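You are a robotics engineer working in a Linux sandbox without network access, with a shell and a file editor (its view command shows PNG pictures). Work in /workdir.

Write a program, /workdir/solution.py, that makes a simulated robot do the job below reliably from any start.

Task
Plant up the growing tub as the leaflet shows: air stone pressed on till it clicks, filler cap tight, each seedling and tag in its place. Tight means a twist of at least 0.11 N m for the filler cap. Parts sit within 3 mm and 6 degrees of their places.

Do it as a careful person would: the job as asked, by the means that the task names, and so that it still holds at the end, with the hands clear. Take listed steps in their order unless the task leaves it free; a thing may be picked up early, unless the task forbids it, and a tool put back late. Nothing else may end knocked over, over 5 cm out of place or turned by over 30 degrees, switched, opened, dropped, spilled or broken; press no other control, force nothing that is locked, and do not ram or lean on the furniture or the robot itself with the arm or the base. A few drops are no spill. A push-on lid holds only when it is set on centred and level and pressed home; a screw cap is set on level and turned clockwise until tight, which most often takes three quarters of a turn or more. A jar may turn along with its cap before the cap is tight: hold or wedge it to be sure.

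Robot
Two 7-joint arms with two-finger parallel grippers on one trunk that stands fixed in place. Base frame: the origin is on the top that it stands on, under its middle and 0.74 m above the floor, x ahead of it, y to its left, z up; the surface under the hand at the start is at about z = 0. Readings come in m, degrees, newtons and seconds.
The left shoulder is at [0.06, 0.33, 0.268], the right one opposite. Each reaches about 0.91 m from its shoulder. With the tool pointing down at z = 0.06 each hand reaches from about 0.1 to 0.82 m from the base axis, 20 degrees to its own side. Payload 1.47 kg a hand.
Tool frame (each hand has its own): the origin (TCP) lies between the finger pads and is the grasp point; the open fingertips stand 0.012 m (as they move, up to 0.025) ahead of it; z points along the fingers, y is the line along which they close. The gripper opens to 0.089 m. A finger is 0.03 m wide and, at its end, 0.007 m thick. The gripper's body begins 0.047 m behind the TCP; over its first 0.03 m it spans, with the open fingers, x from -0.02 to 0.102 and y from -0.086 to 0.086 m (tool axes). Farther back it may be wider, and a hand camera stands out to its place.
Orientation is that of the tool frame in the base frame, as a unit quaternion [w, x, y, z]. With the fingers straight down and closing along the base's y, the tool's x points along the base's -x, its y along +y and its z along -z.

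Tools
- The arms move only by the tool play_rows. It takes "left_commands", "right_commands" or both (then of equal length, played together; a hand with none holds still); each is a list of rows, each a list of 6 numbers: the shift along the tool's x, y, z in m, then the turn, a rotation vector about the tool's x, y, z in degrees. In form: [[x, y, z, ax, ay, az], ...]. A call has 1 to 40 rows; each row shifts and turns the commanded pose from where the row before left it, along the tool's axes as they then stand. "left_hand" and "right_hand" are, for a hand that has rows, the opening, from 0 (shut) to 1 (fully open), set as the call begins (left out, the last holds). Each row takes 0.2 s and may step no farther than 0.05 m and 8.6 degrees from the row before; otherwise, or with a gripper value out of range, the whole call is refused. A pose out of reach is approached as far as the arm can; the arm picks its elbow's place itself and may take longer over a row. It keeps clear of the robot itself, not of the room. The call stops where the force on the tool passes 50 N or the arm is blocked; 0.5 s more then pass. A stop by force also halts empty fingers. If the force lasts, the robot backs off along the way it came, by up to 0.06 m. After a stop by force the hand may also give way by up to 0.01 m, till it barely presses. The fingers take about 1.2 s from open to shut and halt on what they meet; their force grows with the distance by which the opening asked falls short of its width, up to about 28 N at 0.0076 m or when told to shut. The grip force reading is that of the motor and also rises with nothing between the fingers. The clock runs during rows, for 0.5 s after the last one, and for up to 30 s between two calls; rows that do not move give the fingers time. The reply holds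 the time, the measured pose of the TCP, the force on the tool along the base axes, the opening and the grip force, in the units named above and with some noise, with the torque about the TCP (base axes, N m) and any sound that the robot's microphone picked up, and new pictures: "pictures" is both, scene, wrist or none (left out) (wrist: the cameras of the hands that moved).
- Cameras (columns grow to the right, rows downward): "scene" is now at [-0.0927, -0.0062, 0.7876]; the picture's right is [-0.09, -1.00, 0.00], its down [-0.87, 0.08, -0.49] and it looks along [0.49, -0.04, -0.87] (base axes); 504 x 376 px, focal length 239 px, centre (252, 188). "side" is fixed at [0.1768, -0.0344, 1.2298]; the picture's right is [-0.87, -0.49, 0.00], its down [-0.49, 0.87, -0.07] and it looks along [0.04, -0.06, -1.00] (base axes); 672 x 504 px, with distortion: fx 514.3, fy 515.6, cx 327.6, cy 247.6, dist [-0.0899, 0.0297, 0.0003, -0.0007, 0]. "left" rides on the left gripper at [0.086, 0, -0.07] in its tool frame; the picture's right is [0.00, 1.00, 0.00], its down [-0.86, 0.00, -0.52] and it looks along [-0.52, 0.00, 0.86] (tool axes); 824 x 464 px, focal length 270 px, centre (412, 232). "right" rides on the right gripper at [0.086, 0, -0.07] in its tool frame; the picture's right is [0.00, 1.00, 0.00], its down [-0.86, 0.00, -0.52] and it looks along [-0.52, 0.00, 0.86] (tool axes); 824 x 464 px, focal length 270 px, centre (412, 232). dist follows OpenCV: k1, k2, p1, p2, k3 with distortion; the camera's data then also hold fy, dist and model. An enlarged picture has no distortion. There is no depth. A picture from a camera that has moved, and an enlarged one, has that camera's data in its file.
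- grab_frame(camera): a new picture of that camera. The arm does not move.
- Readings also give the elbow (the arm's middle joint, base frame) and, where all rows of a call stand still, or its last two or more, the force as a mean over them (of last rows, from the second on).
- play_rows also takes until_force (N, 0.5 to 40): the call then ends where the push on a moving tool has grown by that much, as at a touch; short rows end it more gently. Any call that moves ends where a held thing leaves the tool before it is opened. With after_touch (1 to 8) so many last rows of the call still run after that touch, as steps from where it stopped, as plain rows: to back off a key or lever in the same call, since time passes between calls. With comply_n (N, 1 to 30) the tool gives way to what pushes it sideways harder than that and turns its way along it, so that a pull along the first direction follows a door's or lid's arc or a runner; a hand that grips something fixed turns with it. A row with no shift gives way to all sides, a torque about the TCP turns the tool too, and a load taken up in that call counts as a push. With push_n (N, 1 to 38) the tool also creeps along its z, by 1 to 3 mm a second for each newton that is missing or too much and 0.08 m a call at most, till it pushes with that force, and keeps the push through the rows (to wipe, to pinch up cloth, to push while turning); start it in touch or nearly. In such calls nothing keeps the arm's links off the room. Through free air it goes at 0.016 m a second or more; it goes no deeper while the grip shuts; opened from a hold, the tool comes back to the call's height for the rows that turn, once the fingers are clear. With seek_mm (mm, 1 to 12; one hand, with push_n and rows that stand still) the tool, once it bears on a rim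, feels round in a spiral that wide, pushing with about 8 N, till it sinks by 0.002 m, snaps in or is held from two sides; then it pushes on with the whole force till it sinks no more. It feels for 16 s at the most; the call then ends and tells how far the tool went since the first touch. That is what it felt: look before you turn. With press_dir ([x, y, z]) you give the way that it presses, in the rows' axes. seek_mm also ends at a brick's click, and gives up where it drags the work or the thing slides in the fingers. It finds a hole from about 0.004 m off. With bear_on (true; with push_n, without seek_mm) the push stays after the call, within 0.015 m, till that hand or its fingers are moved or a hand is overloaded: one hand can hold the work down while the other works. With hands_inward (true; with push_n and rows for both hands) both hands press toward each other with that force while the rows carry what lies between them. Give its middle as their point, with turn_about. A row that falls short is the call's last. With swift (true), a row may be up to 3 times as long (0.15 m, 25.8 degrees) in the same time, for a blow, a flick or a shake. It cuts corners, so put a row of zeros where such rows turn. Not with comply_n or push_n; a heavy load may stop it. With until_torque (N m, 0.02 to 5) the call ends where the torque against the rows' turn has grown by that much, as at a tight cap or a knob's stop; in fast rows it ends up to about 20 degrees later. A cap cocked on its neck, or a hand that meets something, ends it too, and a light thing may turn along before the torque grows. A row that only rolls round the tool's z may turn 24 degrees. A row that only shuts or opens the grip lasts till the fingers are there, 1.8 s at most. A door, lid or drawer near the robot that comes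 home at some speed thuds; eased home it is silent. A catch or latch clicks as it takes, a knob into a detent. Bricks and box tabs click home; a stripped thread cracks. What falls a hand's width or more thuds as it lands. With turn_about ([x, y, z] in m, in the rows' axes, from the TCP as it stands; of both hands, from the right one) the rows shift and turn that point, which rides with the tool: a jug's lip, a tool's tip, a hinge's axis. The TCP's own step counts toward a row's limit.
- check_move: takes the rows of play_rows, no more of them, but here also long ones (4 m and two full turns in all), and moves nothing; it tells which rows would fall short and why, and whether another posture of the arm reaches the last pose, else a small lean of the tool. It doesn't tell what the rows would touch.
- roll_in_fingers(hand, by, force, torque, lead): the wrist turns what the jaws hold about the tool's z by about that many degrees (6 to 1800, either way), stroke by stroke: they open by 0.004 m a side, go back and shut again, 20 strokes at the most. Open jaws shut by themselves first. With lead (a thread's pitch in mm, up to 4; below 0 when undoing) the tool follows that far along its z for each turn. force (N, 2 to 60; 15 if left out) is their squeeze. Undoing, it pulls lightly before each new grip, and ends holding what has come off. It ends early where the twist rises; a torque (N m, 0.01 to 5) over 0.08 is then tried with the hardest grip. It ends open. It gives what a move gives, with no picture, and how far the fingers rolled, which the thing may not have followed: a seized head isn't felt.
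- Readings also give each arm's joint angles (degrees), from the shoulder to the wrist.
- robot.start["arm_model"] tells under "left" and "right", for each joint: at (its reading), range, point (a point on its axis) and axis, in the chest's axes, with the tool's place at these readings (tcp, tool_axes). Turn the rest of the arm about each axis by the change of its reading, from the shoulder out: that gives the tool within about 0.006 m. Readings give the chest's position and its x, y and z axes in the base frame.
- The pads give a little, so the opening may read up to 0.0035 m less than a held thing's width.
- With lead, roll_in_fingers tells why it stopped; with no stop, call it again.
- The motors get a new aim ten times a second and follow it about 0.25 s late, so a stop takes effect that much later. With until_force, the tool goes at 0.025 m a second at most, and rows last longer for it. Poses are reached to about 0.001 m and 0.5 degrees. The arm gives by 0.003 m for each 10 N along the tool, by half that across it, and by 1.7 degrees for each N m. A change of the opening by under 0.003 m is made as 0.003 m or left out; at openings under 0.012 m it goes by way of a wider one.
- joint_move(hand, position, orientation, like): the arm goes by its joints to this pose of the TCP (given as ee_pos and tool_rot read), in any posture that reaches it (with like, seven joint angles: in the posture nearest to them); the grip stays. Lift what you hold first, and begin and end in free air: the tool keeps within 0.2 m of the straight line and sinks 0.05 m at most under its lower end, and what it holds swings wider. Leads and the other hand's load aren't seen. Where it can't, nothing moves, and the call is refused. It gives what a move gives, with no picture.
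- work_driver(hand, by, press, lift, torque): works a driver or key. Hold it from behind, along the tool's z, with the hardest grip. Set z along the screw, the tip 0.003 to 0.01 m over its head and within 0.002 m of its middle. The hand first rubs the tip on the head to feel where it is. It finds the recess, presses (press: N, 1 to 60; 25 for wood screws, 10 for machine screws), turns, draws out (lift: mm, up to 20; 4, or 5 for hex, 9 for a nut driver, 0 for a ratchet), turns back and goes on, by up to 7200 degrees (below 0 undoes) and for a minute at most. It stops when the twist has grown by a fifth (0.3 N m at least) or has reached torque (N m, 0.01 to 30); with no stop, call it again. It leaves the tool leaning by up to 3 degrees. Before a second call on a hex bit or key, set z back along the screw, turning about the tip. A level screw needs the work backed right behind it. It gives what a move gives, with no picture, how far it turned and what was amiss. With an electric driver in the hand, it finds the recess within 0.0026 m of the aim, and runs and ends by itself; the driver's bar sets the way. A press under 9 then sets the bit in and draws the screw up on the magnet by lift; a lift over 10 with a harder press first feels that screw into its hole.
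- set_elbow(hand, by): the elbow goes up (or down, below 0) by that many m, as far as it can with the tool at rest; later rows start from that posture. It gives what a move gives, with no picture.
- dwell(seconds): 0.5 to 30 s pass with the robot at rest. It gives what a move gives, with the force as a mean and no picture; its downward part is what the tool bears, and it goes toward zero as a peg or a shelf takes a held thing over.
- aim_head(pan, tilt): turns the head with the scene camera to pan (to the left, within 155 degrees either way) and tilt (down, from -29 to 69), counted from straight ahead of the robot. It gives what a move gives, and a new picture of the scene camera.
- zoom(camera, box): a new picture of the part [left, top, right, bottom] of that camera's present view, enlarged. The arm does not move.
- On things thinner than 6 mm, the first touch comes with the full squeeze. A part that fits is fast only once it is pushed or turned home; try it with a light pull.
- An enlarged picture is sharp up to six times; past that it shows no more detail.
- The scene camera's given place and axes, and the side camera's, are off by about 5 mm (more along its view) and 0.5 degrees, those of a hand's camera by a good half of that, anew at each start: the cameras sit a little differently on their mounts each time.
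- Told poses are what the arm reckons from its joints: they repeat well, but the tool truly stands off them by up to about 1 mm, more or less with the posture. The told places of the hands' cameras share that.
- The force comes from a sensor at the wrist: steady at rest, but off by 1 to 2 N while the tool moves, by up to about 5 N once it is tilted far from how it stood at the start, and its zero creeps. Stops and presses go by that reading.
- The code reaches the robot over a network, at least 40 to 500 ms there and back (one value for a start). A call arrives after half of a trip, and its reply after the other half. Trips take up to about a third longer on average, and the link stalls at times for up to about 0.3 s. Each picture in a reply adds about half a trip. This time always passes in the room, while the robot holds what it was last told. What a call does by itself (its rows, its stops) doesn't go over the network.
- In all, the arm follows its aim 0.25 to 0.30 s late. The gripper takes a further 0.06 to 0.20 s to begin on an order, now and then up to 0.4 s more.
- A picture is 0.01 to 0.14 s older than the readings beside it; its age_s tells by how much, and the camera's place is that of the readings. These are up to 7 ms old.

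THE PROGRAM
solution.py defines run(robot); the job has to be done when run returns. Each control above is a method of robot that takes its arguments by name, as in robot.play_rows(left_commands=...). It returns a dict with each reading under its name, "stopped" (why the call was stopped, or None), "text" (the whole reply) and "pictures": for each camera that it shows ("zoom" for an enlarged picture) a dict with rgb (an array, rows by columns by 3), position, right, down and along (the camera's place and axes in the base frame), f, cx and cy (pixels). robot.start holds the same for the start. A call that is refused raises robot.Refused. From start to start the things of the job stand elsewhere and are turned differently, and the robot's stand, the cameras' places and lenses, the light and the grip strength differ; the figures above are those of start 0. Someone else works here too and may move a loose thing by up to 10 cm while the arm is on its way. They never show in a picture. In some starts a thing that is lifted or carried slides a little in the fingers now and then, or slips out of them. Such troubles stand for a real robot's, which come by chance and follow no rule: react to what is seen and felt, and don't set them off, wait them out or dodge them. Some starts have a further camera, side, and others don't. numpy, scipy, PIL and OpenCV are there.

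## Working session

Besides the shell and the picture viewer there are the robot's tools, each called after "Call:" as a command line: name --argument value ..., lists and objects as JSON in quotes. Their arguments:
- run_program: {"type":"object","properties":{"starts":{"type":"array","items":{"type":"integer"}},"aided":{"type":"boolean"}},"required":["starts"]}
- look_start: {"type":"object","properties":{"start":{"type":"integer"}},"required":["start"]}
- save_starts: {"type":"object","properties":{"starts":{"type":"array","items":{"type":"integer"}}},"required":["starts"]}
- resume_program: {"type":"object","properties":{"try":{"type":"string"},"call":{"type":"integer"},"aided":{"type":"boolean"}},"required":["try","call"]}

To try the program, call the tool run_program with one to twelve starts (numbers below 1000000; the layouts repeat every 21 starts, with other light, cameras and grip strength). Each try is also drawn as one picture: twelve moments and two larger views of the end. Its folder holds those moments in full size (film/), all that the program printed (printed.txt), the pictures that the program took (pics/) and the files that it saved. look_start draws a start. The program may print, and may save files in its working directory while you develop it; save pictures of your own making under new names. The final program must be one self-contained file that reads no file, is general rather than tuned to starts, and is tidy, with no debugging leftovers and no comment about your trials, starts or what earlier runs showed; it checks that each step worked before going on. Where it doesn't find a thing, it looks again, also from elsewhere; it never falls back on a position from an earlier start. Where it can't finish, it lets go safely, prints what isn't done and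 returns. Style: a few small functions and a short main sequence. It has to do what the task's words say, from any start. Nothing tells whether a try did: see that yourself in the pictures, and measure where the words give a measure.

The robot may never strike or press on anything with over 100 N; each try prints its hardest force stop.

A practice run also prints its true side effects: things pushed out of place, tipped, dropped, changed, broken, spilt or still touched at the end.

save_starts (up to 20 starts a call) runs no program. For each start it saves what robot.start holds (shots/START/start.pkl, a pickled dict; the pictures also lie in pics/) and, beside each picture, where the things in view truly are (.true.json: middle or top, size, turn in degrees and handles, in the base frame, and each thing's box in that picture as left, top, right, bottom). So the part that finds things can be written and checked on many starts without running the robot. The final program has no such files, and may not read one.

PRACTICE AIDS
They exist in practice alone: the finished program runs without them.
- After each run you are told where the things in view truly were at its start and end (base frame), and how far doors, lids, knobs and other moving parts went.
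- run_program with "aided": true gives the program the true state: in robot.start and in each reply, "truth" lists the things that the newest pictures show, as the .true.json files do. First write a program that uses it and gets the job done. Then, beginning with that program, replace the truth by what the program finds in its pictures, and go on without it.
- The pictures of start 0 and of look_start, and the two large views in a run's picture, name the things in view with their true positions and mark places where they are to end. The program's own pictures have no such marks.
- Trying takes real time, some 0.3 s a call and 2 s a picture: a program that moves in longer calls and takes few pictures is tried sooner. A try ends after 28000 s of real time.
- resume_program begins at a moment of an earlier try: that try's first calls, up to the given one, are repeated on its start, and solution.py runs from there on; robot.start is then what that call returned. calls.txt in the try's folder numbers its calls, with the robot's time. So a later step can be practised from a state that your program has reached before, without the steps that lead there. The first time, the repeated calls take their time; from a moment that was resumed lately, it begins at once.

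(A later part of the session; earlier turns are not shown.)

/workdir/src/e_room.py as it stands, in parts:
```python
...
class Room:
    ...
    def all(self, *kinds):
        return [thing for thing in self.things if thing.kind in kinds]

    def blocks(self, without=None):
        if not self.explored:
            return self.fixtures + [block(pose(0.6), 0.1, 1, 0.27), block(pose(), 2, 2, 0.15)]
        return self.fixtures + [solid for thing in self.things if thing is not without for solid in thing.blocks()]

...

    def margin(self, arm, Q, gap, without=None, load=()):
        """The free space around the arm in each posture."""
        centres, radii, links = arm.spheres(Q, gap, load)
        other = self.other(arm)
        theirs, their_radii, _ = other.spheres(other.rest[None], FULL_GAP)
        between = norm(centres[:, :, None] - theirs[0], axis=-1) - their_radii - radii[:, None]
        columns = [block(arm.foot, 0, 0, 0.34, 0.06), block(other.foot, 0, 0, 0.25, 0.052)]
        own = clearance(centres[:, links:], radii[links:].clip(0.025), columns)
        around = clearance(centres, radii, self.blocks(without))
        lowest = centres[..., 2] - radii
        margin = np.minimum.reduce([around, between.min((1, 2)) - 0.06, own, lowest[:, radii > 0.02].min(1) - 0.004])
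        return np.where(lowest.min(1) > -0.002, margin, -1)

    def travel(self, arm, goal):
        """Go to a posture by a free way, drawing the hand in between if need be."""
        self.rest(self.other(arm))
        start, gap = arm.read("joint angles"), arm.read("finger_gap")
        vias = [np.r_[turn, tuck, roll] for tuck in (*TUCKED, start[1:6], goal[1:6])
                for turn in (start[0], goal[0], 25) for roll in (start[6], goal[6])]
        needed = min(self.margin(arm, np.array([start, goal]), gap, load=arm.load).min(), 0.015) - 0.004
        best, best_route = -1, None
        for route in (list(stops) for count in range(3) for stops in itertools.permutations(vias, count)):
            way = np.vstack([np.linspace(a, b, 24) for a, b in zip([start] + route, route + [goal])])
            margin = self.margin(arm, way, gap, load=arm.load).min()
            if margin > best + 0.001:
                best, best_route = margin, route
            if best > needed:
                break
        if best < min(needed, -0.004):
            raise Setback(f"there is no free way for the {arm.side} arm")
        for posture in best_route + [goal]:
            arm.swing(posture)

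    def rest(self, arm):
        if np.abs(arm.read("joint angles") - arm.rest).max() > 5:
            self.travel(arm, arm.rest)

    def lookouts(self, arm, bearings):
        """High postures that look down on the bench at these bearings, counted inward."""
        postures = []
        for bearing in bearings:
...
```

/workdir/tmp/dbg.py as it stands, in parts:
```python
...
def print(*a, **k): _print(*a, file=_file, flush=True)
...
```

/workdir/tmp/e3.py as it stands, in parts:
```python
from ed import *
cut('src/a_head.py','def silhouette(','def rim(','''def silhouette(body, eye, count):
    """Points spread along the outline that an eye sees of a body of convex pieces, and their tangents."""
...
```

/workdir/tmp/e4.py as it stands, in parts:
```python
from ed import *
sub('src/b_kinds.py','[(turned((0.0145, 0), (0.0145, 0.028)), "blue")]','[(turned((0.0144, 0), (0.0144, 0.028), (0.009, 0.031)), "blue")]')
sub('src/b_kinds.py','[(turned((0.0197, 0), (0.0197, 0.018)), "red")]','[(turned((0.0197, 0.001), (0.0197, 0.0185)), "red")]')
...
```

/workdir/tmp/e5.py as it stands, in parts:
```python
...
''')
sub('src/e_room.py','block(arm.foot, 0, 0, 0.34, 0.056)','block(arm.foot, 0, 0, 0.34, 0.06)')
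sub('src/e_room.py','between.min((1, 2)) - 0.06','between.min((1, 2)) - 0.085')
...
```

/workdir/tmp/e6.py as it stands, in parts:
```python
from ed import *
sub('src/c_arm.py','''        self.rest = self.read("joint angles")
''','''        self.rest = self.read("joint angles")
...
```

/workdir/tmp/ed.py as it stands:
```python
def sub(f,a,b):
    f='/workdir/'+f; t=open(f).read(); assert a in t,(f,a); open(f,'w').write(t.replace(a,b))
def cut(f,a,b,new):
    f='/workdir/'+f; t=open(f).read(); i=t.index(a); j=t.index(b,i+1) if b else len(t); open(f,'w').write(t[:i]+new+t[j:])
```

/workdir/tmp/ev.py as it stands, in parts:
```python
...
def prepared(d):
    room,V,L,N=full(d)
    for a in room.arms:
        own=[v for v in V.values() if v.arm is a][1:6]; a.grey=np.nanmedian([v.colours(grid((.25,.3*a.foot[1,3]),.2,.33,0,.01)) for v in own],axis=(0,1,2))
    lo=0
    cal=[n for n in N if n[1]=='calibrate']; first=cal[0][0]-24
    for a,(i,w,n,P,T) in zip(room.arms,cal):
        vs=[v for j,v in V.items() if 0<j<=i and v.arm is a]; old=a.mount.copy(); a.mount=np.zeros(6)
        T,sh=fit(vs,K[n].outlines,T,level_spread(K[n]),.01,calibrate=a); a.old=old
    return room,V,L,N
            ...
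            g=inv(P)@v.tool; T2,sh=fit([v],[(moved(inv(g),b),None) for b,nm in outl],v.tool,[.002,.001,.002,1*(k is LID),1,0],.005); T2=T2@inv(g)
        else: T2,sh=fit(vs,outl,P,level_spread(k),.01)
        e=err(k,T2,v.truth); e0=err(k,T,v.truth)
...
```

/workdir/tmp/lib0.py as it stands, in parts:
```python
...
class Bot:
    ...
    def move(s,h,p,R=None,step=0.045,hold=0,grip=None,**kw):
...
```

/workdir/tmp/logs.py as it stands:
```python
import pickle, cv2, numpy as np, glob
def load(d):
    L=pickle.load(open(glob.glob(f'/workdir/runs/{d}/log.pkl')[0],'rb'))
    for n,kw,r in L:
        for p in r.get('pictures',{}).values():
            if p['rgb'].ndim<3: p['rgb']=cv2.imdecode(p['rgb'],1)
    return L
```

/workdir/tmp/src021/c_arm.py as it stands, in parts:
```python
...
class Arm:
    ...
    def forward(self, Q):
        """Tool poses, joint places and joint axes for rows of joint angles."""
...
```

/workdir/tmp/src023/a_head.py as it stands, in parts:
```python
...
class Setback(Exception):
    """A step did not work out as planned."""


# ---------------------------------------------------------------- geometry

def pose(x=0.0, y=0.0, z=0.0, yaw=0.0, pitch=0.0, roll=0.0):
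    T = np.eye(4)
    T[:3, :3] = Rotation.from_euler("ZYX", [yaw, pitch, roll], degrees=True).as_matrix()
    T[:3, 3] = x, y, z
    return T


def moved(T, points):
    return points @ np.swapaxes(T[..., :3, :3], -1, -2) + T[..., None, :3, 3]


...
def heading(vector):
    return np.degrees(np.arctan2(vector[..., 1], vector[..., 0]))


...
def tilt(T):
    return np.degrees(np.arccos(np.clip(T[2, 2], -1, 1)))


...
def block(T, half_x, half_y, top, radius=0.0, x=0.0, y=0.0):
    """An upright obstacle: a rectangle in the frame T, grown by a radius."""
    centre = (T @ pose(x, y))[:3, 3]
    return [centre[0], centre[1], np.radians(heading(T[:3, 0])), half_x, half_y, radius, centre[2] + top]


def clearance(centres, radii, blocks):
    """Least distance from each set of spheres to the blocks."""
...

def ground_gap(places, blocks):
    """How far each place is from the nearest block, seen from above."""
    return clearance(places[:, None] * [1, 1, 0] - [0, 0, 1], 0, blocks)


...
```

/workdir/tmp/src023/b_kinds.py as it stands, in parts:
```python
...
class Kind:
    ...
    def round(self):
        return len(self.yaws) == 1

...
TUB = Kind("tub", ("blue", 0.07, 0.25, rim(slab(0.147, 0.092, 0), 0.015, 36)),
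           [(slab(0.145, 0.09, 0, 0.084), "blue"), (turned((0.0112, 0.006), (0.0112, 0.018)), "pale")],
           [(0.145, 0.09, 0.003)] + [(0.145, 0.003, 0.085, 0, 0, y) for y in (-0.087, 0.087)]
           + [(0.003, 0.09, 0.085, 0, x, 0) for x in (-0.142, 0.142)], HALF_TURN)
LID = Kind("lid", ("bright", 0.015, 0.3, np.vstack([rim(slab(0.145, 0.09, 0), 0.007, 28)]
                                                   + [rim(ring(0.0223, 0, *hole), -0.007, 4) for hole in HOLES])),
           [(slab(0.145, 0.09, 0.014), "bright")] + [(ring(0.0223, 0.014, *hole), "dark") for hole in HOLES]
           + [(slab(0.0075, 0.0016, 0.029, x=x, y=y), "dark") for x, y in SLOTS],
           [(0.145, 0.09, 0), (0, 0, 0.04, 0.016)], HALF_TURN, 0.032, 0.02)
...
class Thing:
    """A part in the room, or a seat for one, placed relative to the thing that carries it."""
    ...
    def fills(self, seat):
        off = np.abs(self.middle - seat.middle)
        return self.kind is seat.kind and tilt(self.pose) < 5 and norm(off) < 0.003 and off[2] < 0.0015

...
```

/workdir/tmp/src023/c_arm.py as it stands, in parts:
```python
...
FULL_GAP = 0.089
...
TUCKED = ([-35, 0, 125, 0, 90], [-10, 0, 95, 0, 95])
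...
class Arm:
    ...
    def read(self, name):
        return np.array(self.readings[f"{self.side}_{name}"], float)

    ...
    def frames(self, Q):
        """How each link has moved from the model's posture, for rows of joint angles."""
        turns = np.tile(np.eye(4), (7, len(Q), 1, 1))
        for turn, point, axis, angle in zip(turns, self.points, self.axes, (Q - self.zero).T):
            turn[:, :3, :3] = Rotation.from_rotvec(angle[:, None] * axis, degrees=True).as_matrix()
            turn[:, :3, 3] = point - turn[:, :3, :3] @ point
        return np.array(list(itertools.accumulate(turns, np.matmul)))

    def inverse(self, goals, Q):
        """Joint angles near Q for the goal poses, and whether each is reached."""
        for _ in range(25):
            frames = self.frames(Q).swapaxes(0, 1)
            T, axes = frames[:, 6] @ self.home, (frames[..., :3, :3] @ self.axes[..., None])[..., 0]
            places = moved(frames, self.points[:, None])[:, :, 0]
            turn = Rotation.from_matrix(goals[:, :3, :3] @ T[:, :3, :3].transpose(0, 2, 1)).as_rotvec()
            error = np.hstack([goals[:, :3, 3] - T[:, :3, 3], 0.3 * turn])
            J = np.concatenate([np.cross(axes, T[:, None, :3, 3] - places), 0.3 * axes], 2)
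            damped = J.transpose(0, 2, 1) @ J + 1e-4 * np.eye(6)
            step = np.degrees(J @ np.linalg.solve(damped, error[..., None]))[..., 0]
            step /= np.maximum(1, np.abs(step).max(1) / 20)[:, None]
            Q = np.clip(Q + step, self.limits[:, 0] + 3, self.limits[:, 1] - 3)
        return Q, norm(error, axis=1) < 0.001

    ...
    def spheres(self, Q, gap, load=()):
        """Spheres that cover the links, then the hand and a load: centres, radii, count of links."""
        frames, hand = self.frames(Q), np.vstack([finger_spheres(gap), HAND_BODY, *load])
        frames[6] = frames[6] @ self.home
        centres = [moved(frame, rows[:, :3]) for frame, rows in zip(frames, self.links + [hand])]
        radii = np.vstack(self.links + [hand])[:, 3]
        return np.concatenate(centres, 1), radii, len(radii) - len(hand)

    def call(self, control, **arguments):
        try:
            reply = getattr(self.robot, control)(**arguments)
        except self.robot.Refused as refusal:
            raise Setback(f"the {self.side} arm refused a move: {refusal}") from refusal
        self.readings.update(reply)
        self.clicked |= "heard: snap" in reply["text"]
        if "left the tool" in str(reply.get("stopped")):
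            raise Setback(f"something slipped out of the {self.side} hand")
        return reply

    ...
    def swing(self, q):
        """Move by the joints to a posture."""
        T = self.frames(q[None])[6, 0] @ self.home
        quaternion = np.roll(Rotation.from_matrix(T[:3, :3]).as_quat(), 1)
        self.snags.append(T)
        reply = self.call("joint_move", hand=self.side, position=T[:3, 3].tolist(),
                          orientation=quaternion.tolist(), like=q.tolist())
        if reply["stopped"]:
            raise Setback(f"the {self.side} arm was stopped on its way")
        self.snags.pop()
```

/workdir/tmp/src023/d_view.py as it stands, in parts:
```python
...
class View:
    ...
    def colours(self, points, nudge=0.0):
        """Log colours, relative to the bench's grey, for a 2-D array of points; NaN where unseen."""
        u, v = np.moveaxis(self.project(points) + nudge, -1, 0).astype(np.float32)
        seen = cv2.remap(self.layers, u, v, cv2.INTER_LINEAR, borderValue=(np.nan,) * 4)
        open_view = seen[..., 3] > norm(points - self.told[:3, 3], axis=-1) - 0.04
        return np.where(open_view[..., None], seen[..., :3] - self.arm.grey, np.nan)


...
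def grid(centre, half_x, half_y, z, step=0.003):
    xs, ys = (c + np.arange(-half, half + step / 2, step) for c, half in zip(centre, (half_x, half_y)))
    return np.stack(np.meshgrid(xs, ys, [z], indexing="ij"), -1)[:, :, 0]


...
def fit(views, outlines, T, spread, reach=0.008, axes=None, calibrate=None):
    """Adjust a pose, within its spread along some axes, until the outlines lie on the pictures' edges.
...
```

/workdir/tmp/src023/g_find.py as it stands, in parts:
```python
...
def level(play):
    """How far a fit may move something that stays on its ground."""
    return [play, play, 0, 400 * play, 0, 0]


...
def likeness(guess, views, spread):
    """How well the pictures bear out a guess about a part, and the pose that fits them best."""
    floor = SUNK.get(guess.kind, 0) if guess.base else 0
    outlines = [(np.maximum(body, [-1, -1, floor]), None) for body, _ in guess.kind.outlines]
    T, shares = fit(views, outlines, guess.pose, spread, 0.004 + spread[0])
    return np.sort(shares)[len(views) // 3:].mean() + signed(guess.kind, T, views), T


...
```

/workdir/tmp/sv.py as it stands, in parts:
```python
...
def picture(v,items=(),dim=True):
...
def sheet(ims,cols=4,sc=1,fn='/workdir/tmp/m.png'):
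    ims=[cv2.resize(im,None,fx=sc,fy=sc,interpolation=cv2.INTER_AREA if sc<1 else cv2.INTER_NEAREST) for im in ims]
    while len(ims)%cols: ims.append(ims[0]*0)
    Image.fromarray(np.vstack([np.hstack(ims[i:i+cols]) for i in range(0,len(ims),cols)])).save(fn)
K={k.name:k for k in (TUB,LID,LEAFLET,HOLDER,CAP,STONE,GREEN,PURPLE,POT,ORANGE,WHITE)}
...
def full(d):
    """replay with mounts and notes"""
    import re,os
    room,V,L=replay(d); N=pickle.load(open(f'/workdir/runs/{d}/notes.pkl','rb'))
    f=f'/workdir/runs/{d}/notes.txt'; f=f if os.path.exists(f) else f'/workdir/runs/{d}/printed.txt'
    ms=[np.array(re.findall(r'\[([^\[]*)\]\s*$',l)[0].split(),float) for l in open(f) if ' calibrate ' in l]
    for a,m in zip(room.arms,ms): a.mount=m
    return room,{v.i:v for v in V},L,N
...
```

```bash
cd /workdir/tmp; sed -n '/^\[92\] CARRY/,/^\[312\] CARRY/p' ../runs/023_start51/notes.txt | cut -c1-170
```

```text
[92] CARRY air stone left 0.0 -> 0.0 lean 0.0 0.0 12.85
[96] locate air stone d=[ 0.6 -0.7  0. ] -0.9/0.0 ERR=[ 0.6 -0.7  0. ] tilt 0 [0.9863]
[99] locate air stone d=[-0.   0.2  0. ] -1.7/0.0 ERR=[ 0.6 -0.5  0. ] tilt 0 [1.     0.9452]
     [101] t=228.8 play_rows the force on the tool changed by as much as w []
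[106] locate tub d=[ -1.1 -13.9   0. ] 0.6/0.0 ERR=[74.3 -7.8 -0.5] tilt 0 yaw -0.5 [0.2417]
[108] in hand air stone d=[-0.6  1.1 -0.7] 0.0/0.2 ERR=[-0.3  0.3  0.6] tilt 0 [0.8082]
[111] in hand air stone d=[-0.8  0.5 -0.7] -0.0/0.2 ERR=[0.  0.5 0.3] tilt 1 [0.9452]
     [113] t=260.0 play_rows the force on the tool changed by as much as w []
[113] short air stone d=[ 0.1 -0.4  1.2] 0.0/0.2
SETBACK the tub is not where it was
[159] identify air stone d=[ 0.3  0.6 -1.9] -177.8/0.0 ERR=[1.8 0.1 0. ] tilt 0 0.91 6 
[159] CARRY air stone right 0.0 -> 0.0 lean 12.0 12.0 7.37
[163] locate air stone d=[0.1 0.2 0. ] -0.3/0.0 ERR=[1.9 0.4 0. ] tilt 0 [1.]
[166] locate air stone d=[0. 0. 0.] -0.2/0.0 ERR=[1.9 0.4 0. ] tilt 0 [1.     0.9726]
[173] locate tub d=[0.9 0.8 0. ] 0.5/0.0 ERR=[ 1.1  1.  -0.5] tilt 0 yaw 0.0 [0.7723]
[173] in hand air stone d=[2.4 1.5 1.4] 0.0/0.1 ERR=[2.2 0.3 1.1] tilt 0 [0.9726]
[176] locate tub d=[-0.3 -1.2  0. ] 0.5/0.0 ERR=[ 0.9 -0.1 -0.5] tilt 0 yaw 0.5 [0.6908 0.5595]
[176] in hand air stone d=[2.2 1.1 1.7] -0.0/0.1 ERR=[2.  0.5 2. ] tilt 0 [0.9452]
     [178] t=415.8 play_rows the force on the tool changed by as much as w []
[178] short air stone d=[0.4 0.3 2.8] 0.0/0.5
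     [179] t=419.2 play_rows None ['heard: snap']
[182] CARRY lid left 0.0 -> 0.0 lean 0.0 0.0 13.27
[185] locate tub d=[-0.5  1.   0. ] -1.9/0.0 ERR=[ 0.2  0.7 -0.5] tilt 0 yaw -1.4 [0.8844]
[189] locate lid d=[-0.8 -0.7  0. ] 0.0/0.0 ERR=[ 0.9  0.1 -0. ] tilt 0 yaw 0.2 [1.]
[192] locate lid d=[ 0. -0.  0.] 0.0/0.0 ERR=[ 0.9  0.1 -0. ] tilt 0 yaw 0.2 [1.     0.9908]
[199] in hand lid d=[-0.2  0.1  1.2] -0.4/0.2 ERR=[0.4 0.2 0.6] tilt 0 yaw 0.2 [0.9713]
[202] in hand lid d=[-0.3  0.1  0.4] -0.2/0.9 ERR=[ 0.8  0.6 -0.5] tilt 0 yaw 0.6 [0.8703]
     [204] t=480.4 play_rows the force on the tool changed by as much as w []
[204] short lid d=[-0.4 -0.4  7.2] 0.4/0.4
[205] short lid d=[ 2.9  4.7 -5.3] 3.7/0.2
[209] in hand lid d=[-1.1 -0.6  6.3] -5.7/0.7 ERR=[-0.1  0.1  0.5] tilt 0 yaw 0.1 [0.9671]
[212] in hand lid d=[0.  2.2 2.3] -4.9/3.6 ERR=[ 2.6  2.1 -2.5] tilt 0 yaw 3.3 [0.4324]
     [214] t=521.9 play_rows the force on the tool changed by as much as w []
SETBACK the lid does not go down into its place
[259] identify lid d=[-0.7 -0.1  5. ] -8.7/0.0 ERR=[ 0.3 -0.1 -0. ] tilt 0 yaw 0.4 1.0 6 
[285] identify net pot d=[-73.7 244.8  17.2] -136.3/74.0 ERR=[-55.7 120.2   4.1] tilt 0 0.7 6 
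[285] CARRY lid left 0.0 -> 0.0 lean 0.0 0.0 13.31
[289] locate tub d=[-0.1  1.   0. ] 0.2/0.0 ERR=[ 0.2  0.8 -0.5] tilt 0 yaw 0.2 [0.812]
[293] locate lid d=[ 0.2 -0.2  0. ] -0.0/0.0 ERR=[ 0.5 -0.3 -0. ] tilt 0 yaw 0.4 [0.9979]
[296] locate lid d=[-0.   0.1  0. ] 0.0/0.0 ERR=[ 0.5 -0.2 -0. ] tilt 0 yaw 0.4 [0.9979 0.9815]
[303] in hand lid d=[1.7 1.2 0.8] -0.3/0.3 ERR=[0.5 0.7 0.6] tilt 0 yaw 0.4 [0.9711]
[306] in hand lid d=[0.7 0.6 0.1] -0.1/0.7 ERR=[0.7 0.6 0.1] tilt 0 yaw 0.4 [0.7508]
     [308] t=764.2 play_rows the force on the tool changed by as much as w []
[308] short lid d=[ 0.1 -0.5 -0.1] -0.2/0.4
[312] check lid d=[ 0.1 -0.9  0. ] -0.4/0.1 ERR=[0.9 0.8 0. ] tilt 0 yaw -0.3 [0.9924]
[312] CARRY filler cap left 0.0 -> 0.0 lean 0.0 0.0 11.89
```

```bash
cd /workdir/tmp; sed -i 's/level_spread(K\[n\])/level(.01)/; s/level_spread(k)/level(.01)/' ev.py; cat > v1.py <<'E'
from sv import *
room,V,L,N=full('023_start51')
for a in room.arms:
    own=[v for v in V.values() if v.arm is a][1:6]; a.grey=np.nanmedian([v.colours(grid((.25,.3*a.foot[1,3]),.2,.33,0,.01)) for v in own],axis=(0,1,2))
n=[n for n in N if n[0]==185][0]
sheet([picture(V[185],[(TUB.outlines[:1],n[4])])],1,1.5)
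E
python3 v1.py; grep -h -A1 "CARRY lid" ../runs/02[123]*/notes.txt | grep "locate tub" | cut -c1-120
```

```text
[124] locate tub d=[-0.1  0.2  0. ] -0.1/0.0 ERR=[-0.3  0.3 -0.5] tilt 0 yaw 0.1 [0.9694]
[92] locate tub d=[ 0.1 -0.   0. ] 0.0/0.0 ERR=[ 0.5 -0.2 -0.5] tilt 0 yaw -0.4 [0.9796]
[93] locate tub d=[0.1 0.6 0. ] -0.1/0.0 ERR=[-0.   0.9 -0.5] tilt 0 yaw -0.2 [0.9694]
[92] locate tub d=[-0.4  0.4  0. ] -0.0/0.0 ERR=[ 0.5 -0.2 -0.5] tilt 0 yaw -0.4 [0.9286]
[90] locate tub d=[ 0.4 -0.5  0. ] 0.3/0.0 ERR=[ 0.6 -0.7 -0.5] tilt 0 yaw -0.2 [0.9077]
[93] locate tub d=[-0.3  0.1  0. ] 0.1/0.0 ERR=[ 0.1 -0.3 -0.5] tilt 0 yaw -0.4 [0.9184]
[113] locate tub d=[-0.8  1.   0. ] 0.7/0.0 ERR=[-0.   1.  -0.5] tilt 0 yaw 0.9 [0.9694]
[142] locate tub d=[-0.  0.  0.] 0.0/0.0 ERR=[-0.2  0.2 -0.5] tilt 0 yaw -0.5 [0.9486]
[113] locate tub d=[-0.   0.1  0. ] -0.1/0.0 ERR=[ 0.1  0.  -0.5] tilt 0 yaw 0.3 [0.9388]
[113] locate tub d=[0.2 0.3 0. ] -0.0/0.0 ERR=[ 0.2 -0.9 -0.5] tilt 0 yaw -0.2 [0.9136]
[92] locate tub d=[1.4 0.6 0. ] 0.3/0.0 ERR=[ 1.2  0.2 -0.5] tilt 0 yaw 0.3 [0.9644]
[93] locate tub d=[ 0.3 -0.2  0. ] -0.7/0.0 ERR=[ 0.1  0.4 -0.5] tilt 0 yaw -0.3 [0.9694]
[95] locate tub d=[-0.  -0.1  0. ] -0.0/0.0 ERR=[-0.4  0.8 -0.5] tilt 0 yaw -0.1 [0.9608]
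[133] locate tub d=[-0.  -0.1  0. ] 0.0/0.0 ERR=[ 0.2 -0.  -0.5] tilt 0 yaw 0.5 [0.9343]
[94] locate tub d=[0.2 0.3 0. ] -0.4/0.0 ERR=[-0.4  0.5 -0.5] tilt 0 yaw 0.3 [0.9589]
[93] locate tub d=[ 0.3 -0.3  0. ] -0.0/0.0 ERR=[ 0.9 -0.8 -0.5] tilt 0 yaw -0.4 [0.9247]
[115] locate tub d=[-0.1  0.1  0. ] 0.1/0.0 ERR=[-0.4  0.9 -0.5] tilt 0 yaw -0.1 [0.9178]
[93] locate tub d=[-1.1  0.9  0. ] -0.7/0.0 ERR=[-0.5  1.  -0.5] tilt 0 yaw -1.0 [0.7513]
[94] locate tub d=[-9.9  2.3  0. ] -0.0/0.0 ERR=[-1.1 -0.  -0.5] tilt 0 yaw -0.1 [0.8434]
[93] locate tub d=[1.2 0.4 0. ] 0.3/0.0 ERR=[ 0.5  2.3 -0.5] tilt 0 yaw -0.3 [0.595]
[91] locate tub d=[0.9 0.  0. ] -0.5/0.0 ERR=[-1.3  1.6 -0.5] tilt 0 yaw -0.5 [0.9226]
[94] locate tub d=[0.9 0.2 0. ] 0.3/0.0 ERR=[-0.3  1.6 -0.5] tilt 0 yaw -0.5 [0.6791]
[147] locate tub d=[-0.7  2.2  0. ] 0.2/0.0 ERR=[-0.3  1.7 -0.5] tilt 0 yaw -0.4 [0.7148]
[114] locate tub d=[ 0.8 -0.6  0. ] 0.7/0.0 ERR=[ 0.5  0.3 -0.5] tilt 0 yaw 0.7 [0.889]
[92] locate tub d=[ 1.4 -2.   0. ] 0.5/0.0 ERR=[ 1.9 -1.9 -0.5] tilt 0 yaw -0.4 [0.7676]
[93] locate tub d=[-1.6  3.   0. ] -0.1/0.0 ERR=[-1.1  2.9 -0.5] tilt 0 yaw 0.2 [0.6559]
[185] locate tub d=[-0.5  1.   0. ] -1.9/0.0 ERR=[ 0.2  0.7 -0.5] tilt 0 yaw -1.4 [0.8844]
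[289] locate tub d=[-0.1  1.   0. ] 0.2/0.0 ERR=[ 0.2  0.8 -0.5] tilt 0 yaw 0.2 [0.812]
[93] locate tub d=[0.2 0.7 0. ] -0.1/0.0 ERR=[ 0.4 -1.4 -0.5] tilt 0 yaw 0.1 [0.9589]
```

View /workdir/tmp/m.png

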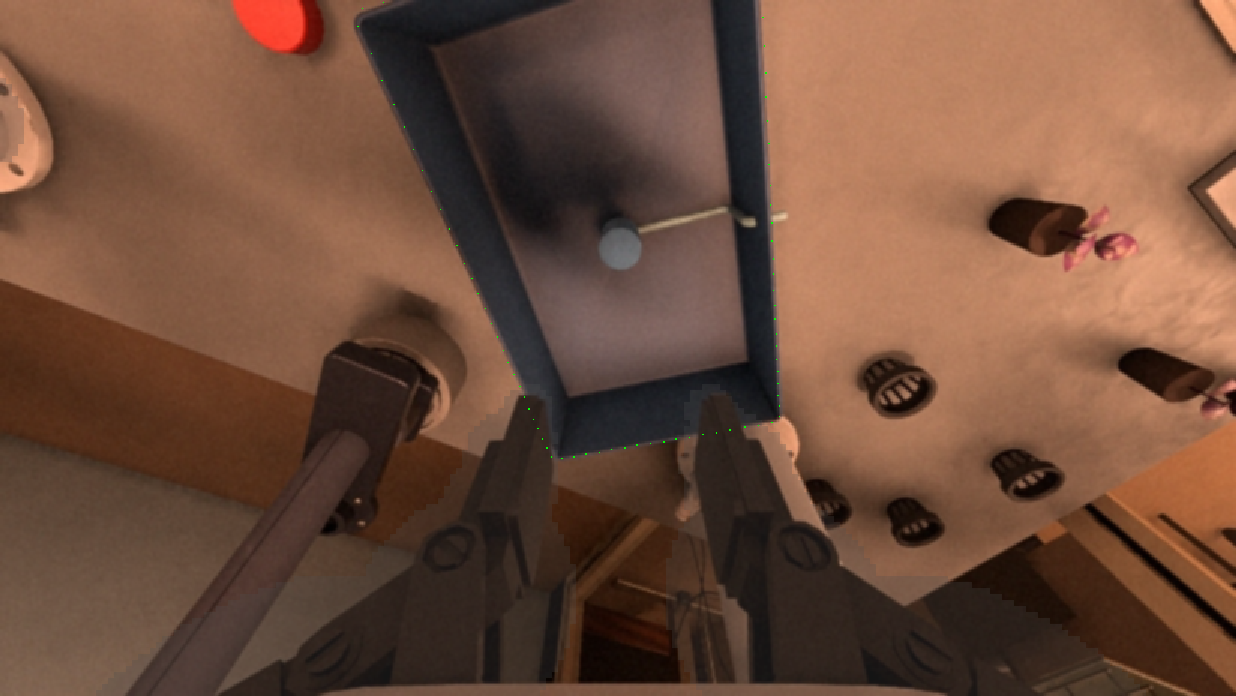

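```bash
cd /workdir/tmp; grep "calibrate" ../runs/023*/notes.txt | cut -c9-220; cat > v1.py <<'E'
from sv import *
np.set_printoptions(precision=2,suppress=True,linewidth=200)
room,V,L,N=full('023_start51')
for a in room.arms:
    own=[v for v in V.values() if v.arm is a][1:6]; a.grey=np.nanmedian([v.colours(grid((.25,.3*a.foot[1,3]),.2,.33,0,.01)) for v in own],axis=(0,1,2))
for i,w,n,P,T in N:
    if n=='tub' and i in V: print(i,w,V[i].arm.side,heading(P[:3,0]),heading(T[:3,0]),[(t['yaw'],t['centre'],t['tilt']) for t in V[i].truth if t['name']=='growing tub'])
n=[n for n in N if n[0]==185][0]
for i in V:
    if 113<i<300 and any(t['name']=='growing tub' for t in V[i].truth):
        T,s=fit([V[i]],TUB.outlines[:1],n[4],level(.01),.01)
        if s[0]>.6: print(i,V[i].arm.side,round(heading(T[:3,0]),2),T[:2,3]*1e3,s,[t['yaw'] for t in V[i].truth if t['name']=='growing tub'])
E
python3 v1.py
```

```text
023_start43/notes.txt:[45] calibrate lid d=[0. 0. 0.] -0.0/0.0 ERR=[-0.3  0.2  0. ] tilt 0 yaw -0.4 [0.94 0.99 0.99 0.99 0.93 0.99 0.98 1.   0.98 1.   0.99] [-0.0007 -0.0032  0.002   0.2024  0.0344 -0.1954]
023_start43/notes.txt:[67] calibrate tub d=[0. 0. 0.] -0.0/0.0 ERR=[-0.1  0.  -0.5] tilt 0 yaw -0.5 [0.48 0.83 0.8  0.76 0.86 0.85 0.81 0.78 0.91 0.89 0.95] [ 0.0002  0.0013  0.0001 -0.0277  0.2575  0.1114]
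023_start44/notes.txt:[45] calibrate tub d=[0. 0. 0.] -0.0/0.0 ERR=[-2.8 15.5 -0.5] tilt 0 yaw -0.0 [0.98 1.   0.73 0.68 0.59 0.86 0.85 0.85 0.83 0.75 0.72] [-0.0024  0.0038 -0.0042 -0.5357  0.099   0.1493]
023_start44/notes.txt:[67] calibrate tub d=[0. 0. 0.] -0.0/0.0 ERR=[-2.4 17.1 -0.5] tilt 0 yaw -0.3 [0.99 0.93 0.84 0.84 0.98 0.92 0.95 0.84 0.93 0.85 0.81] [-0.0019  0.002  -0.0012  0.1888 -0.2509 -0.1115]
023_start45/notes.txt:[45] calibrate lid d=[0. 0. 0.] -0.0/0.0 ERR=[ 0.3  0.3 -0. ] tilt 0 yaw 0.5 [0.94 1.   0.96 0.95 1.   1.   0.99 1.   0.99 1.   0.98] [-0.0022 -0.001   0.0055 -0.0661  0.2002  0.0509]
023_start45/notes.txt:[67] calibrate tub d=[0. 0. 0.] -0.0/0.0 ERR=[ 0.2 14.9 -0.5] tilt 0 yaw -0.3 [0.7  0.8  0.96 0.8  0.66 0.87 0.93 0.87 0.9  0.88 0.73] [ 0.0017  0.0005  0.0041 -0.0635 -0.2247  0.2398]
023_start46/notes.txt:[43] calibrate tub d=[0. 0. 0.] -0.0/0.0 ERR=[-16.8   3.6  -0.5] tilt 0 yaw -0.4 [0.98 0.99 0.87 0.73 0.71 0.83 0.84 0.88 0.87 0.85 0.81] [ 0.0019  0.0049 -0.0078  0.3416 -0.1379  0.0617]
023_start46/notes.txt:[65] calibrate tub d=[0. 0. 0.] -0.0/0.0 ERR=[-15.5   2.9  -0.5] tilt 0 yaw -0.3 [0.99 0.84 0.87 0.9  0.83 0.87 0.82 0.87 0.93 0.84] [-0.0021 -0.0001  0.0028 -0.0959 -0.0226 -0.527 ]
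023_start47/notes.txt:[46] calibrate tub d=[0. 0. 0.] -0.0/0.0 ERR=[ 0.5 -0.3 -0.5] tilt 0 yaw -0.3 [0.98 0.86 0.7  0.73 0.   0.83 0.9  0.82 0.88 0.85 0.71] [-0.0014  0.0006  0.0046 -0.0438 -0.0735 -0.0194]
023_start47/notes.txt:[68] calibrate tub d=[0. 0. 0.] -0.0/0.0 ERR=[ 0.3  0.3 -0.5] tilt 0 yaw -0.4 [0.97 0.93 0.82 0.93 0.83 0.82 0.91 0.84 0.94 0.81 0.67] [ 0.0018 -0.0011 -0.0071 -0.0072 -0.0406  0.169 ]
023_start48/notes.txt:[43] calibrate tub d=[0. 0. 0.] 0.0/0.0 ERR=[16.4  0.7 -0.5] tilt 0 yaw 0.5 [0.98 1.   0.77 0.77 0.95 0.92 0.8  0.83 0.79 0.85 0.71] [-0.0011  0.0015 -0.002  -0.2879  0.0498 -0.1139]
023_start48/notes.txt:[65] calibrate tub d=[0. 0. 0.] -0.0/0.0 ERR=[16.4  2.4 -0.5] tilt 0 yaw 0.5 [1.   0.88 0.8  0.78 0.88 0.81 0.82 0.76 0.84 0.76] [-0.0011  0.0009  0.0003  0.2272 -0.0888 -0.0685]
023_start49/notes.txt:[45] calibrate lid d=[0. 0. 0.] -0.0/0.0 ERR=[ 0.6  0.4 -0. ] tilt 0 yaw 0.2 [0.92 0.96 0.84 0.86 0.82 1.   0.99 0.98 0.99 0.99 0.99] [-0.0018  0.0022 -0.0052  0.0692  0.0838  0.1581]
023_start49/notes.txt:[67] calibrate tub d=[0. 0. 0.] 0.0/0.0 ERR=[ 0.2  0.4 -0.5] tilt 0 yaw -0.4 [0.83 0.8  0.8  0.77 0.74 0.86 0.85 0.79 0.85 0.85 0.84] [ 0.0023  0.0015 -0.0005  0.1562 -0.3037  0.0371]
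023_start50/notes.txt:[45] calibrate tub d=[0. 0. 0.] 0.0/0.0 ERR=[-0.8  0.3 -0.5] tilt 0 yaw 0.2 [0.97 0.85 0.81 0.92 0.   0.77 0.89 0.84 0.79 0.82 0.84] [ 0.001  -0.0009 -0.0008 -0.1393  0.2122 -0.0629]
023_start50/notes.txt:[67] calibrate tub d=[0. 0. 0.] 0.0/0.0 ERR=[ 0.3  0.4 -0.5] tilt 0 yaw 0.2 [1.   0.74 0.71 0.96 0.69 0.82 0.74 0.85 0.95 0.82 0.88] [-0.0016  0.0012 -0.0007  0.0783  0.422   0.3097]
023_start51/notes.txt:[46] calibrate tub d=[0. 0. 0.] 0.0/0.0 ERR=[-10.5  11.7  -0.5] tilt 0 yaw -0.2 [1.   0.81 0.75 0.89 0.   0.85 0.93 0.86 0.9  0.84 0.74] [-0.0009  0.0003  0.0027  0.1556 -0.2133  0.0329]
023_start51/notes.txt:[68] calibrate tub d=[0. 0. 0.] -0.0/0.0 ERR=[-9.6 11.8 -0.5] tilt 0 yaw -0.0 [0.98 1.   0.88 0.98 0.83 0.81 0.83 0.88 0.95 0.88 0.85] [ 0.0006  0.001  -0.0015 -0.233  -0.464   0.1371]
023_start52/notes.txt:[45] calibrate tub d=[0. 0. 0.] 0.0/0.0 ERR=[ 2.4 14.9 -0.5] tilt 0 yaw 0.2 [1.   0.98 0.79 0.89 0.55 0.88 0.96 0.85 0.85 0.74 0.67] [ 0.0011 -0.0023  0.0003  0.1044  0.0829  0.2823]
023_start52/notes.txt:[67] calibrate tub d=[0. 0. 0.] 0.0/0.0 ERR=[ 2.  15.7 -0.5] tilt 0 yaw 0.1 [0.99 0.86 0.82 0.84 0.88 0.8  0.95 0.72 0.88 0.83 0.87] [-0.0014  0.0011 -0.0043  0.1305  0.0595 -0.1847]
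106 locate left -137.04788034377006 -136.46434518292642 [(-136.0, [0.206, -0.115, 0.043], 0)]
173 locate right -136.50972951562213 -135.96098206329467 [(-136.0, [0.206, -0.115, 0.043], 0)]
176 locate right -135.96098206329467 -135.46384204570234 [(-136.0, [0.206, -0.115, 0.043], 0)]
185 locate left -135.46384204570234 -137.37752932568768 [(-136.0, [0.206, -0.115, 0.043], 0)]
289 locate left -138.02138541760263 -137.84265126698847 [(-138.0, [0.208, -0.111, 0.043], 0)]
119 right -136.49 [ 201.65 -109.35] [0.96] [-136.0]
121 right -136.48 [ 201.53 -107.96] [0.98] [-136.0]
123 right -136.6 [ 200.23 -107.5 ] [0.96] [-136.0]
125 right -136.5 [ 199.75 -108.  ] [0.75] [-136.0]
127 right -136.38 [ 202.71 -104.28] [0.82] [-136.0]
129 left -136.41 [ 199.46 -110.28] [0.93] [-136.0]
131 left -136.35 [ 199.65 -110.06] [0.94] [-136.0]
133 left -136.44 [ 198.48 -110.73] [0.79] [-136.0]
135 left -136.74 [ 197.41 -110.42] [1.] [-136.0]
139 right -136.32 [ 202.66 -111.44] [0.95] [-136.0]
147 right -136.73 [ 201.28 -109.59] [0.96] [-136.0]
150 right -136.41 [ 200.93 -110.98] [0.86] [-136.0]
154 right -136.8 [ 201.49 -110.02] [0.96] [-136.0]
157 right -136.41 [ 203.27 -105.22] [0.98] [-136.0]
163 right -136.43 [ 202.42 -113.13] [0.81] [-136.0]
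166 right -136.18 [ 200.47 -117.44] [0.63] [-136.0]
173 right -136.25 [ 202.13 -107.26] [0.88] [-136.0]
176 right -136.45 [ 198.23 -110.44] [0.61] [-136.0]
185 left -136.85 [ 201.04 -107.79] [0.99] [-136.0]
189 left -136.56 [ 196.72 -112.64] [0.96] [-136.0]
192 left -136.71 [ 195.89 -113.85] [1.] [-136.0]
209 left -137.85 [ 200.84 -105.77] [0.69] [-138.0]
212 left -138.4 [ 197.68 -111.09] [1.] [-138.0]
220 right -136.91 [ 205.72 -106.13] [0.94] [-138.0]
222 right -137.96 [ 202.58 -105.03] [0.95] [-138.0]
224 right -138.25 [ 203.13 -104.49] [0.98] [-138.0]
226 right -138.3 [ 201.44 -104.19] [1.] [-138.0]
230 left -138.17 [ 202.54 -105.41] [1.] [-138.0]
232 left -137.95 [ 200.07 -107.44] [0.87] [-138.0]
234 left -138.0 [ 201.51 -106.38] [0.97] [-138.0]
236 left -138.29 [ 199.64 -107.12] [0.97] [-138.0]
247 left -137.93 [ 199.65 -107.55] [0.96] [-138.0]
250 left -138.51 [ 198.76 -110.13] [1.] [-138.0]
254 left -137.76 [ 200.19 -110.36] [0.81] [-138.0]
257 left -137.97 [ 197.85 -114.32] [0.85] [-138.0]
263 right -137.84 [ 203.47 -101.64] [1.] [-138.0]
266 right -138.02 [203.72 -99.58] [1.] [-138.0]
272 right -137.92 [ 203.77 -100.62] [1.] [-138.0]
275 right -137.85 [203.09 -99.38] [1.] [-138.0]
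280 right -137.77 [ 204.22 -101.44] [0.69] [-138.0]
283 right -137.9 [ 204.19 -100.13] [1.] [-138.0]
289 left -138.1 [ 203.03 -104.39] [1.] [-138.0]
293 left -138.03 [ 198.57 -109.57] [0.96] [-138.0]
296 left -138.6 [ 196.99 -109.32] [1.] [-138.0]
```

```bash
cd /workdir/tmp; cat > ck.py <<'E'
from sv import *
np.set_printoptions(precision=2,suppress=True,linewidth=200)
import collections
R=collections.defaultdict(list)
for s in range(45,52):
    room,V,L,N=full(f'023_start{s}')
    for a in room.arms:
        own=[v for v in V.values() if v.arm is a][1:6]; a.grey=np.nanmedian([v.colours(grid((.25,.3*a.foot[1,3]),.2,.33,0,.01)) for v in own],axis=(0,1,2))
    lid=Thing(LID,pose())
    for k,(i,w,n,P,T) in enumerate(N):
        if w=='check' and 'tag' in n:
            th=Thing(K[n],P,lid); v=V[i]
            sc=[likeness(th,[v],sp)[0] for sp in (level(.002),[.001,.001,.0005,1,3,4])]
            R[n,'true'].append(sc)
            # false: the first view of the carry, tag still in hand high above; use previous check view instead
            prev=[m for m in N[:k] if m[1]=='check'][-1]; v=V[prev[0]]
            if np.isfinite(v.colours(moved(P,np.array([[[0,0,.05]]])))).all() and norm(prev[3][:3,3]-P[:3,3])>.03:
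                R[n,'false'].append([likeness(th,[v],sp)[0] for sp in (level(.002),[.001,.001,.0005,1,3,4])])
for k in sorted(R): A=np.array(R[k]); print(k); print(A[:,0]); print(A[:,1])
E
python3 ck.py
```

```text
('orange tag', 'false')
[0.44 0.3  0.24 0.42 0.17 0.46 0.28 0.37 0.42 0.39 0.18]
[0.46 0.36 0.24 0.4  0.17 0.51 0.3  0.36 0.53 0.41 0.26]
('orange tag', 'true')
[0.98 0.64 0.54 0.84 1.   0.72 0.51 0.64 0.76 0.92 0.79 0.96 0.7  0.77]
[0.98 0.8  0.85 0.95 0.98 0.84 0.9  0.84 0.9  0.98 0.95 0.89 0.88 0.79]
('white tag', 'false')
[0.41 0.21 0.29 0.25 0.33 0.21 0.43]
[0.41 0.17 0.24 0.32 0.32 0.23 0.38]
('white tag', 'true')
[0.94 0.57 0.62 0.72 0.81 0.99 1.   0.8  0.67 0.97 0.7  0.8  0.66 1.   0.91]
[0.93 0.69 0.73 0.75 0.84 0.95 0.97 0.83 0.78 0.98 0.72 0.9  0.81 0.83 0.76]
```

```bash
cd /workdir/tmp; python3 - <<'E'
from ed import *
sub('src/a_head.py','''    """A step did not work out as planned."""
''','''    """A step did not work out as planned."""


class Refusal(Setback):
    """The robot would not make a move."""
''')
sub('src/b_kinds.py','''        off = np.abs(self.middle - seat.middle)
        return self.kind is seat.kind and tilt(self.pose) < 5 and norm(off) < 0.003 and off[2] < 0.0015''',
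'''        off = self.middle - seat.middle
        return self.kind is seat.kind and not self.away and tilt(self.pose) < 6 and norm(off) < 0.004 and off[2] < 0.0015''')
sub('src/c_arm.py','raise Setback(f"the {self.side} arm refused','raise Refusal(f"the {self.side} arm refused')
cut('src/c_arm.py','        self.snags.append(T)\n',None,'''        reply = self.call("joint_move", hand=self.side, position=T[:3, 3].tolist(),
                          orientation=quaternion.tolist(), like=q.tolist())
        if reply["stopped"]:
            raise Setback(f"the {self.side} arm was stopped on its way")
''')
sub('src/c_arm.py','''    def inverse(self, goals, Q):''','''    def forward(self, q):
        return self.frames(q[None])[6, 0] @ self.home

    def inverse(self, goals, Q):''')
sub('src/c_arm.py','T = self.frames(q[None])[6, 0] @ self.home','T = self.forward(q)')
cut('src/e_room.py','    def margin(','    def rest(','''    def margin(self, arm, Q, gap, without=None, load=()):
        """The free space around the arm in each posture: to the room, the other arm, itself and the bench."""
        centres, radii, links = arm.spheres(Q, gap, load)
        other = self.other(arm)
        theirs, their_radii, _ = other.spheres(other.rest[None], FULL_GAP)
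        columns = [block(arm.foot, 0, 0, 0.34, 0.06), block(other.foot, 0, 0, 0.25, 0.052)]
        upper, wrist, lowest = slice(7), slice(links - 4, None), centres[..., 2] - radii
        margins = [clearance(centres, radii, self.blocks(without)),
                   spacing(centres, radii, theirs, their_radii) - 0.06,
                   spacing(centres[:, wrist], radii[wrist], centres[:, upper], radii[upper]),
                   clearance(centres[:, links:], radii[links:].clip(0.025), columns),
                   lowest[:, radii > 0.02].min(1) - 0.004]
        return np.where(lowest.min(1) > -0.002, np.min(margins, 0), -1)

    def route(self, arm, goal, refused):
        """The postures on a free way to a goal, drawing the hand in between if need be."""
        start, gap = arm.read("joint angles"), arm.read("finger_gap")
        vias = [np.r_[turn, tuck, roll] for tuck in (*TUCKED, start[1:6], goal[1:6])
                for turn in (start[0], goal[0], 25) for roll in (start[6], goal[6])]
        needed = min(self.margin(arm, np.array([start, goal]), gap, load=arm.load).min(), 0.015) - 0.004
        best, best_route = -1, None
        for route in ([*stops, goal] for count in range(3) for stops in itertools.permutations(vias, count)):
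            legs = np.stack([[start] + route[:-1], route], 1)
            moves = np.ptp(legs, axis=1).max(1) > 2
            if not refused or all(moves) and all(np.abs(legs - leg).max((1, 2)).min() > 5 for leg in refused):
                margin = self.margin(arm, np.vstack([np.linspace(*leg, 24) for leg in legs]), gap, load=arm.load).min()
                if margin > best + 0.001:
                    best, best_route = margin, route
                if best > needed:
                    break
        if best < min(needed, -0.004):
            raise Setback(f"there is no free way for the {arm.side} arm")
        return best_route

    def travel(self, arm, goal):
        """Go to a posture, by another way if the robot refuses one. A goal that fails is shunned from then on."""
        self.rest(self.other(arm))
        refused, snag = [], arm.forward(goal)
        while len(refused) < 4:
            try:
                for posture in self.route(arm, goal, refused):
                    arm.swing(posture)
                return
            except Refusal:
                refused.append(np.array([arm.read("joint angles"), posture]))
        arm.snags.append(snag)
        raise Setback(f"the {arm.side} arm can't get there")

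''')
sub('src/a_head.py','''def ground_gap(''','''def spacing(centres, radii, other_centres, other_radii):
    """Least distance between two sets of spheres, for each posture."""
    return (norm(centres[:, :, None] - other_centres[:, None], axis=-1) - other_radii - radii[:, None]).min((1, 2))


def ground_gap(''')
E
grep -n "spacing" ../src/g_find.py
```

```text
72:    picks, views, spacing = [], [], np.where(scores > 0.003, 120.0, -999)
73:    while len(picks) < 3 and spacing.max() > 20:
74:        picks.append((spacing - 500 * rises + 1000 * scores).argmax())
75:        spacing = np.minimum(spacing, np.abs(wrapped(turns - turns[picks[-1]])))
```

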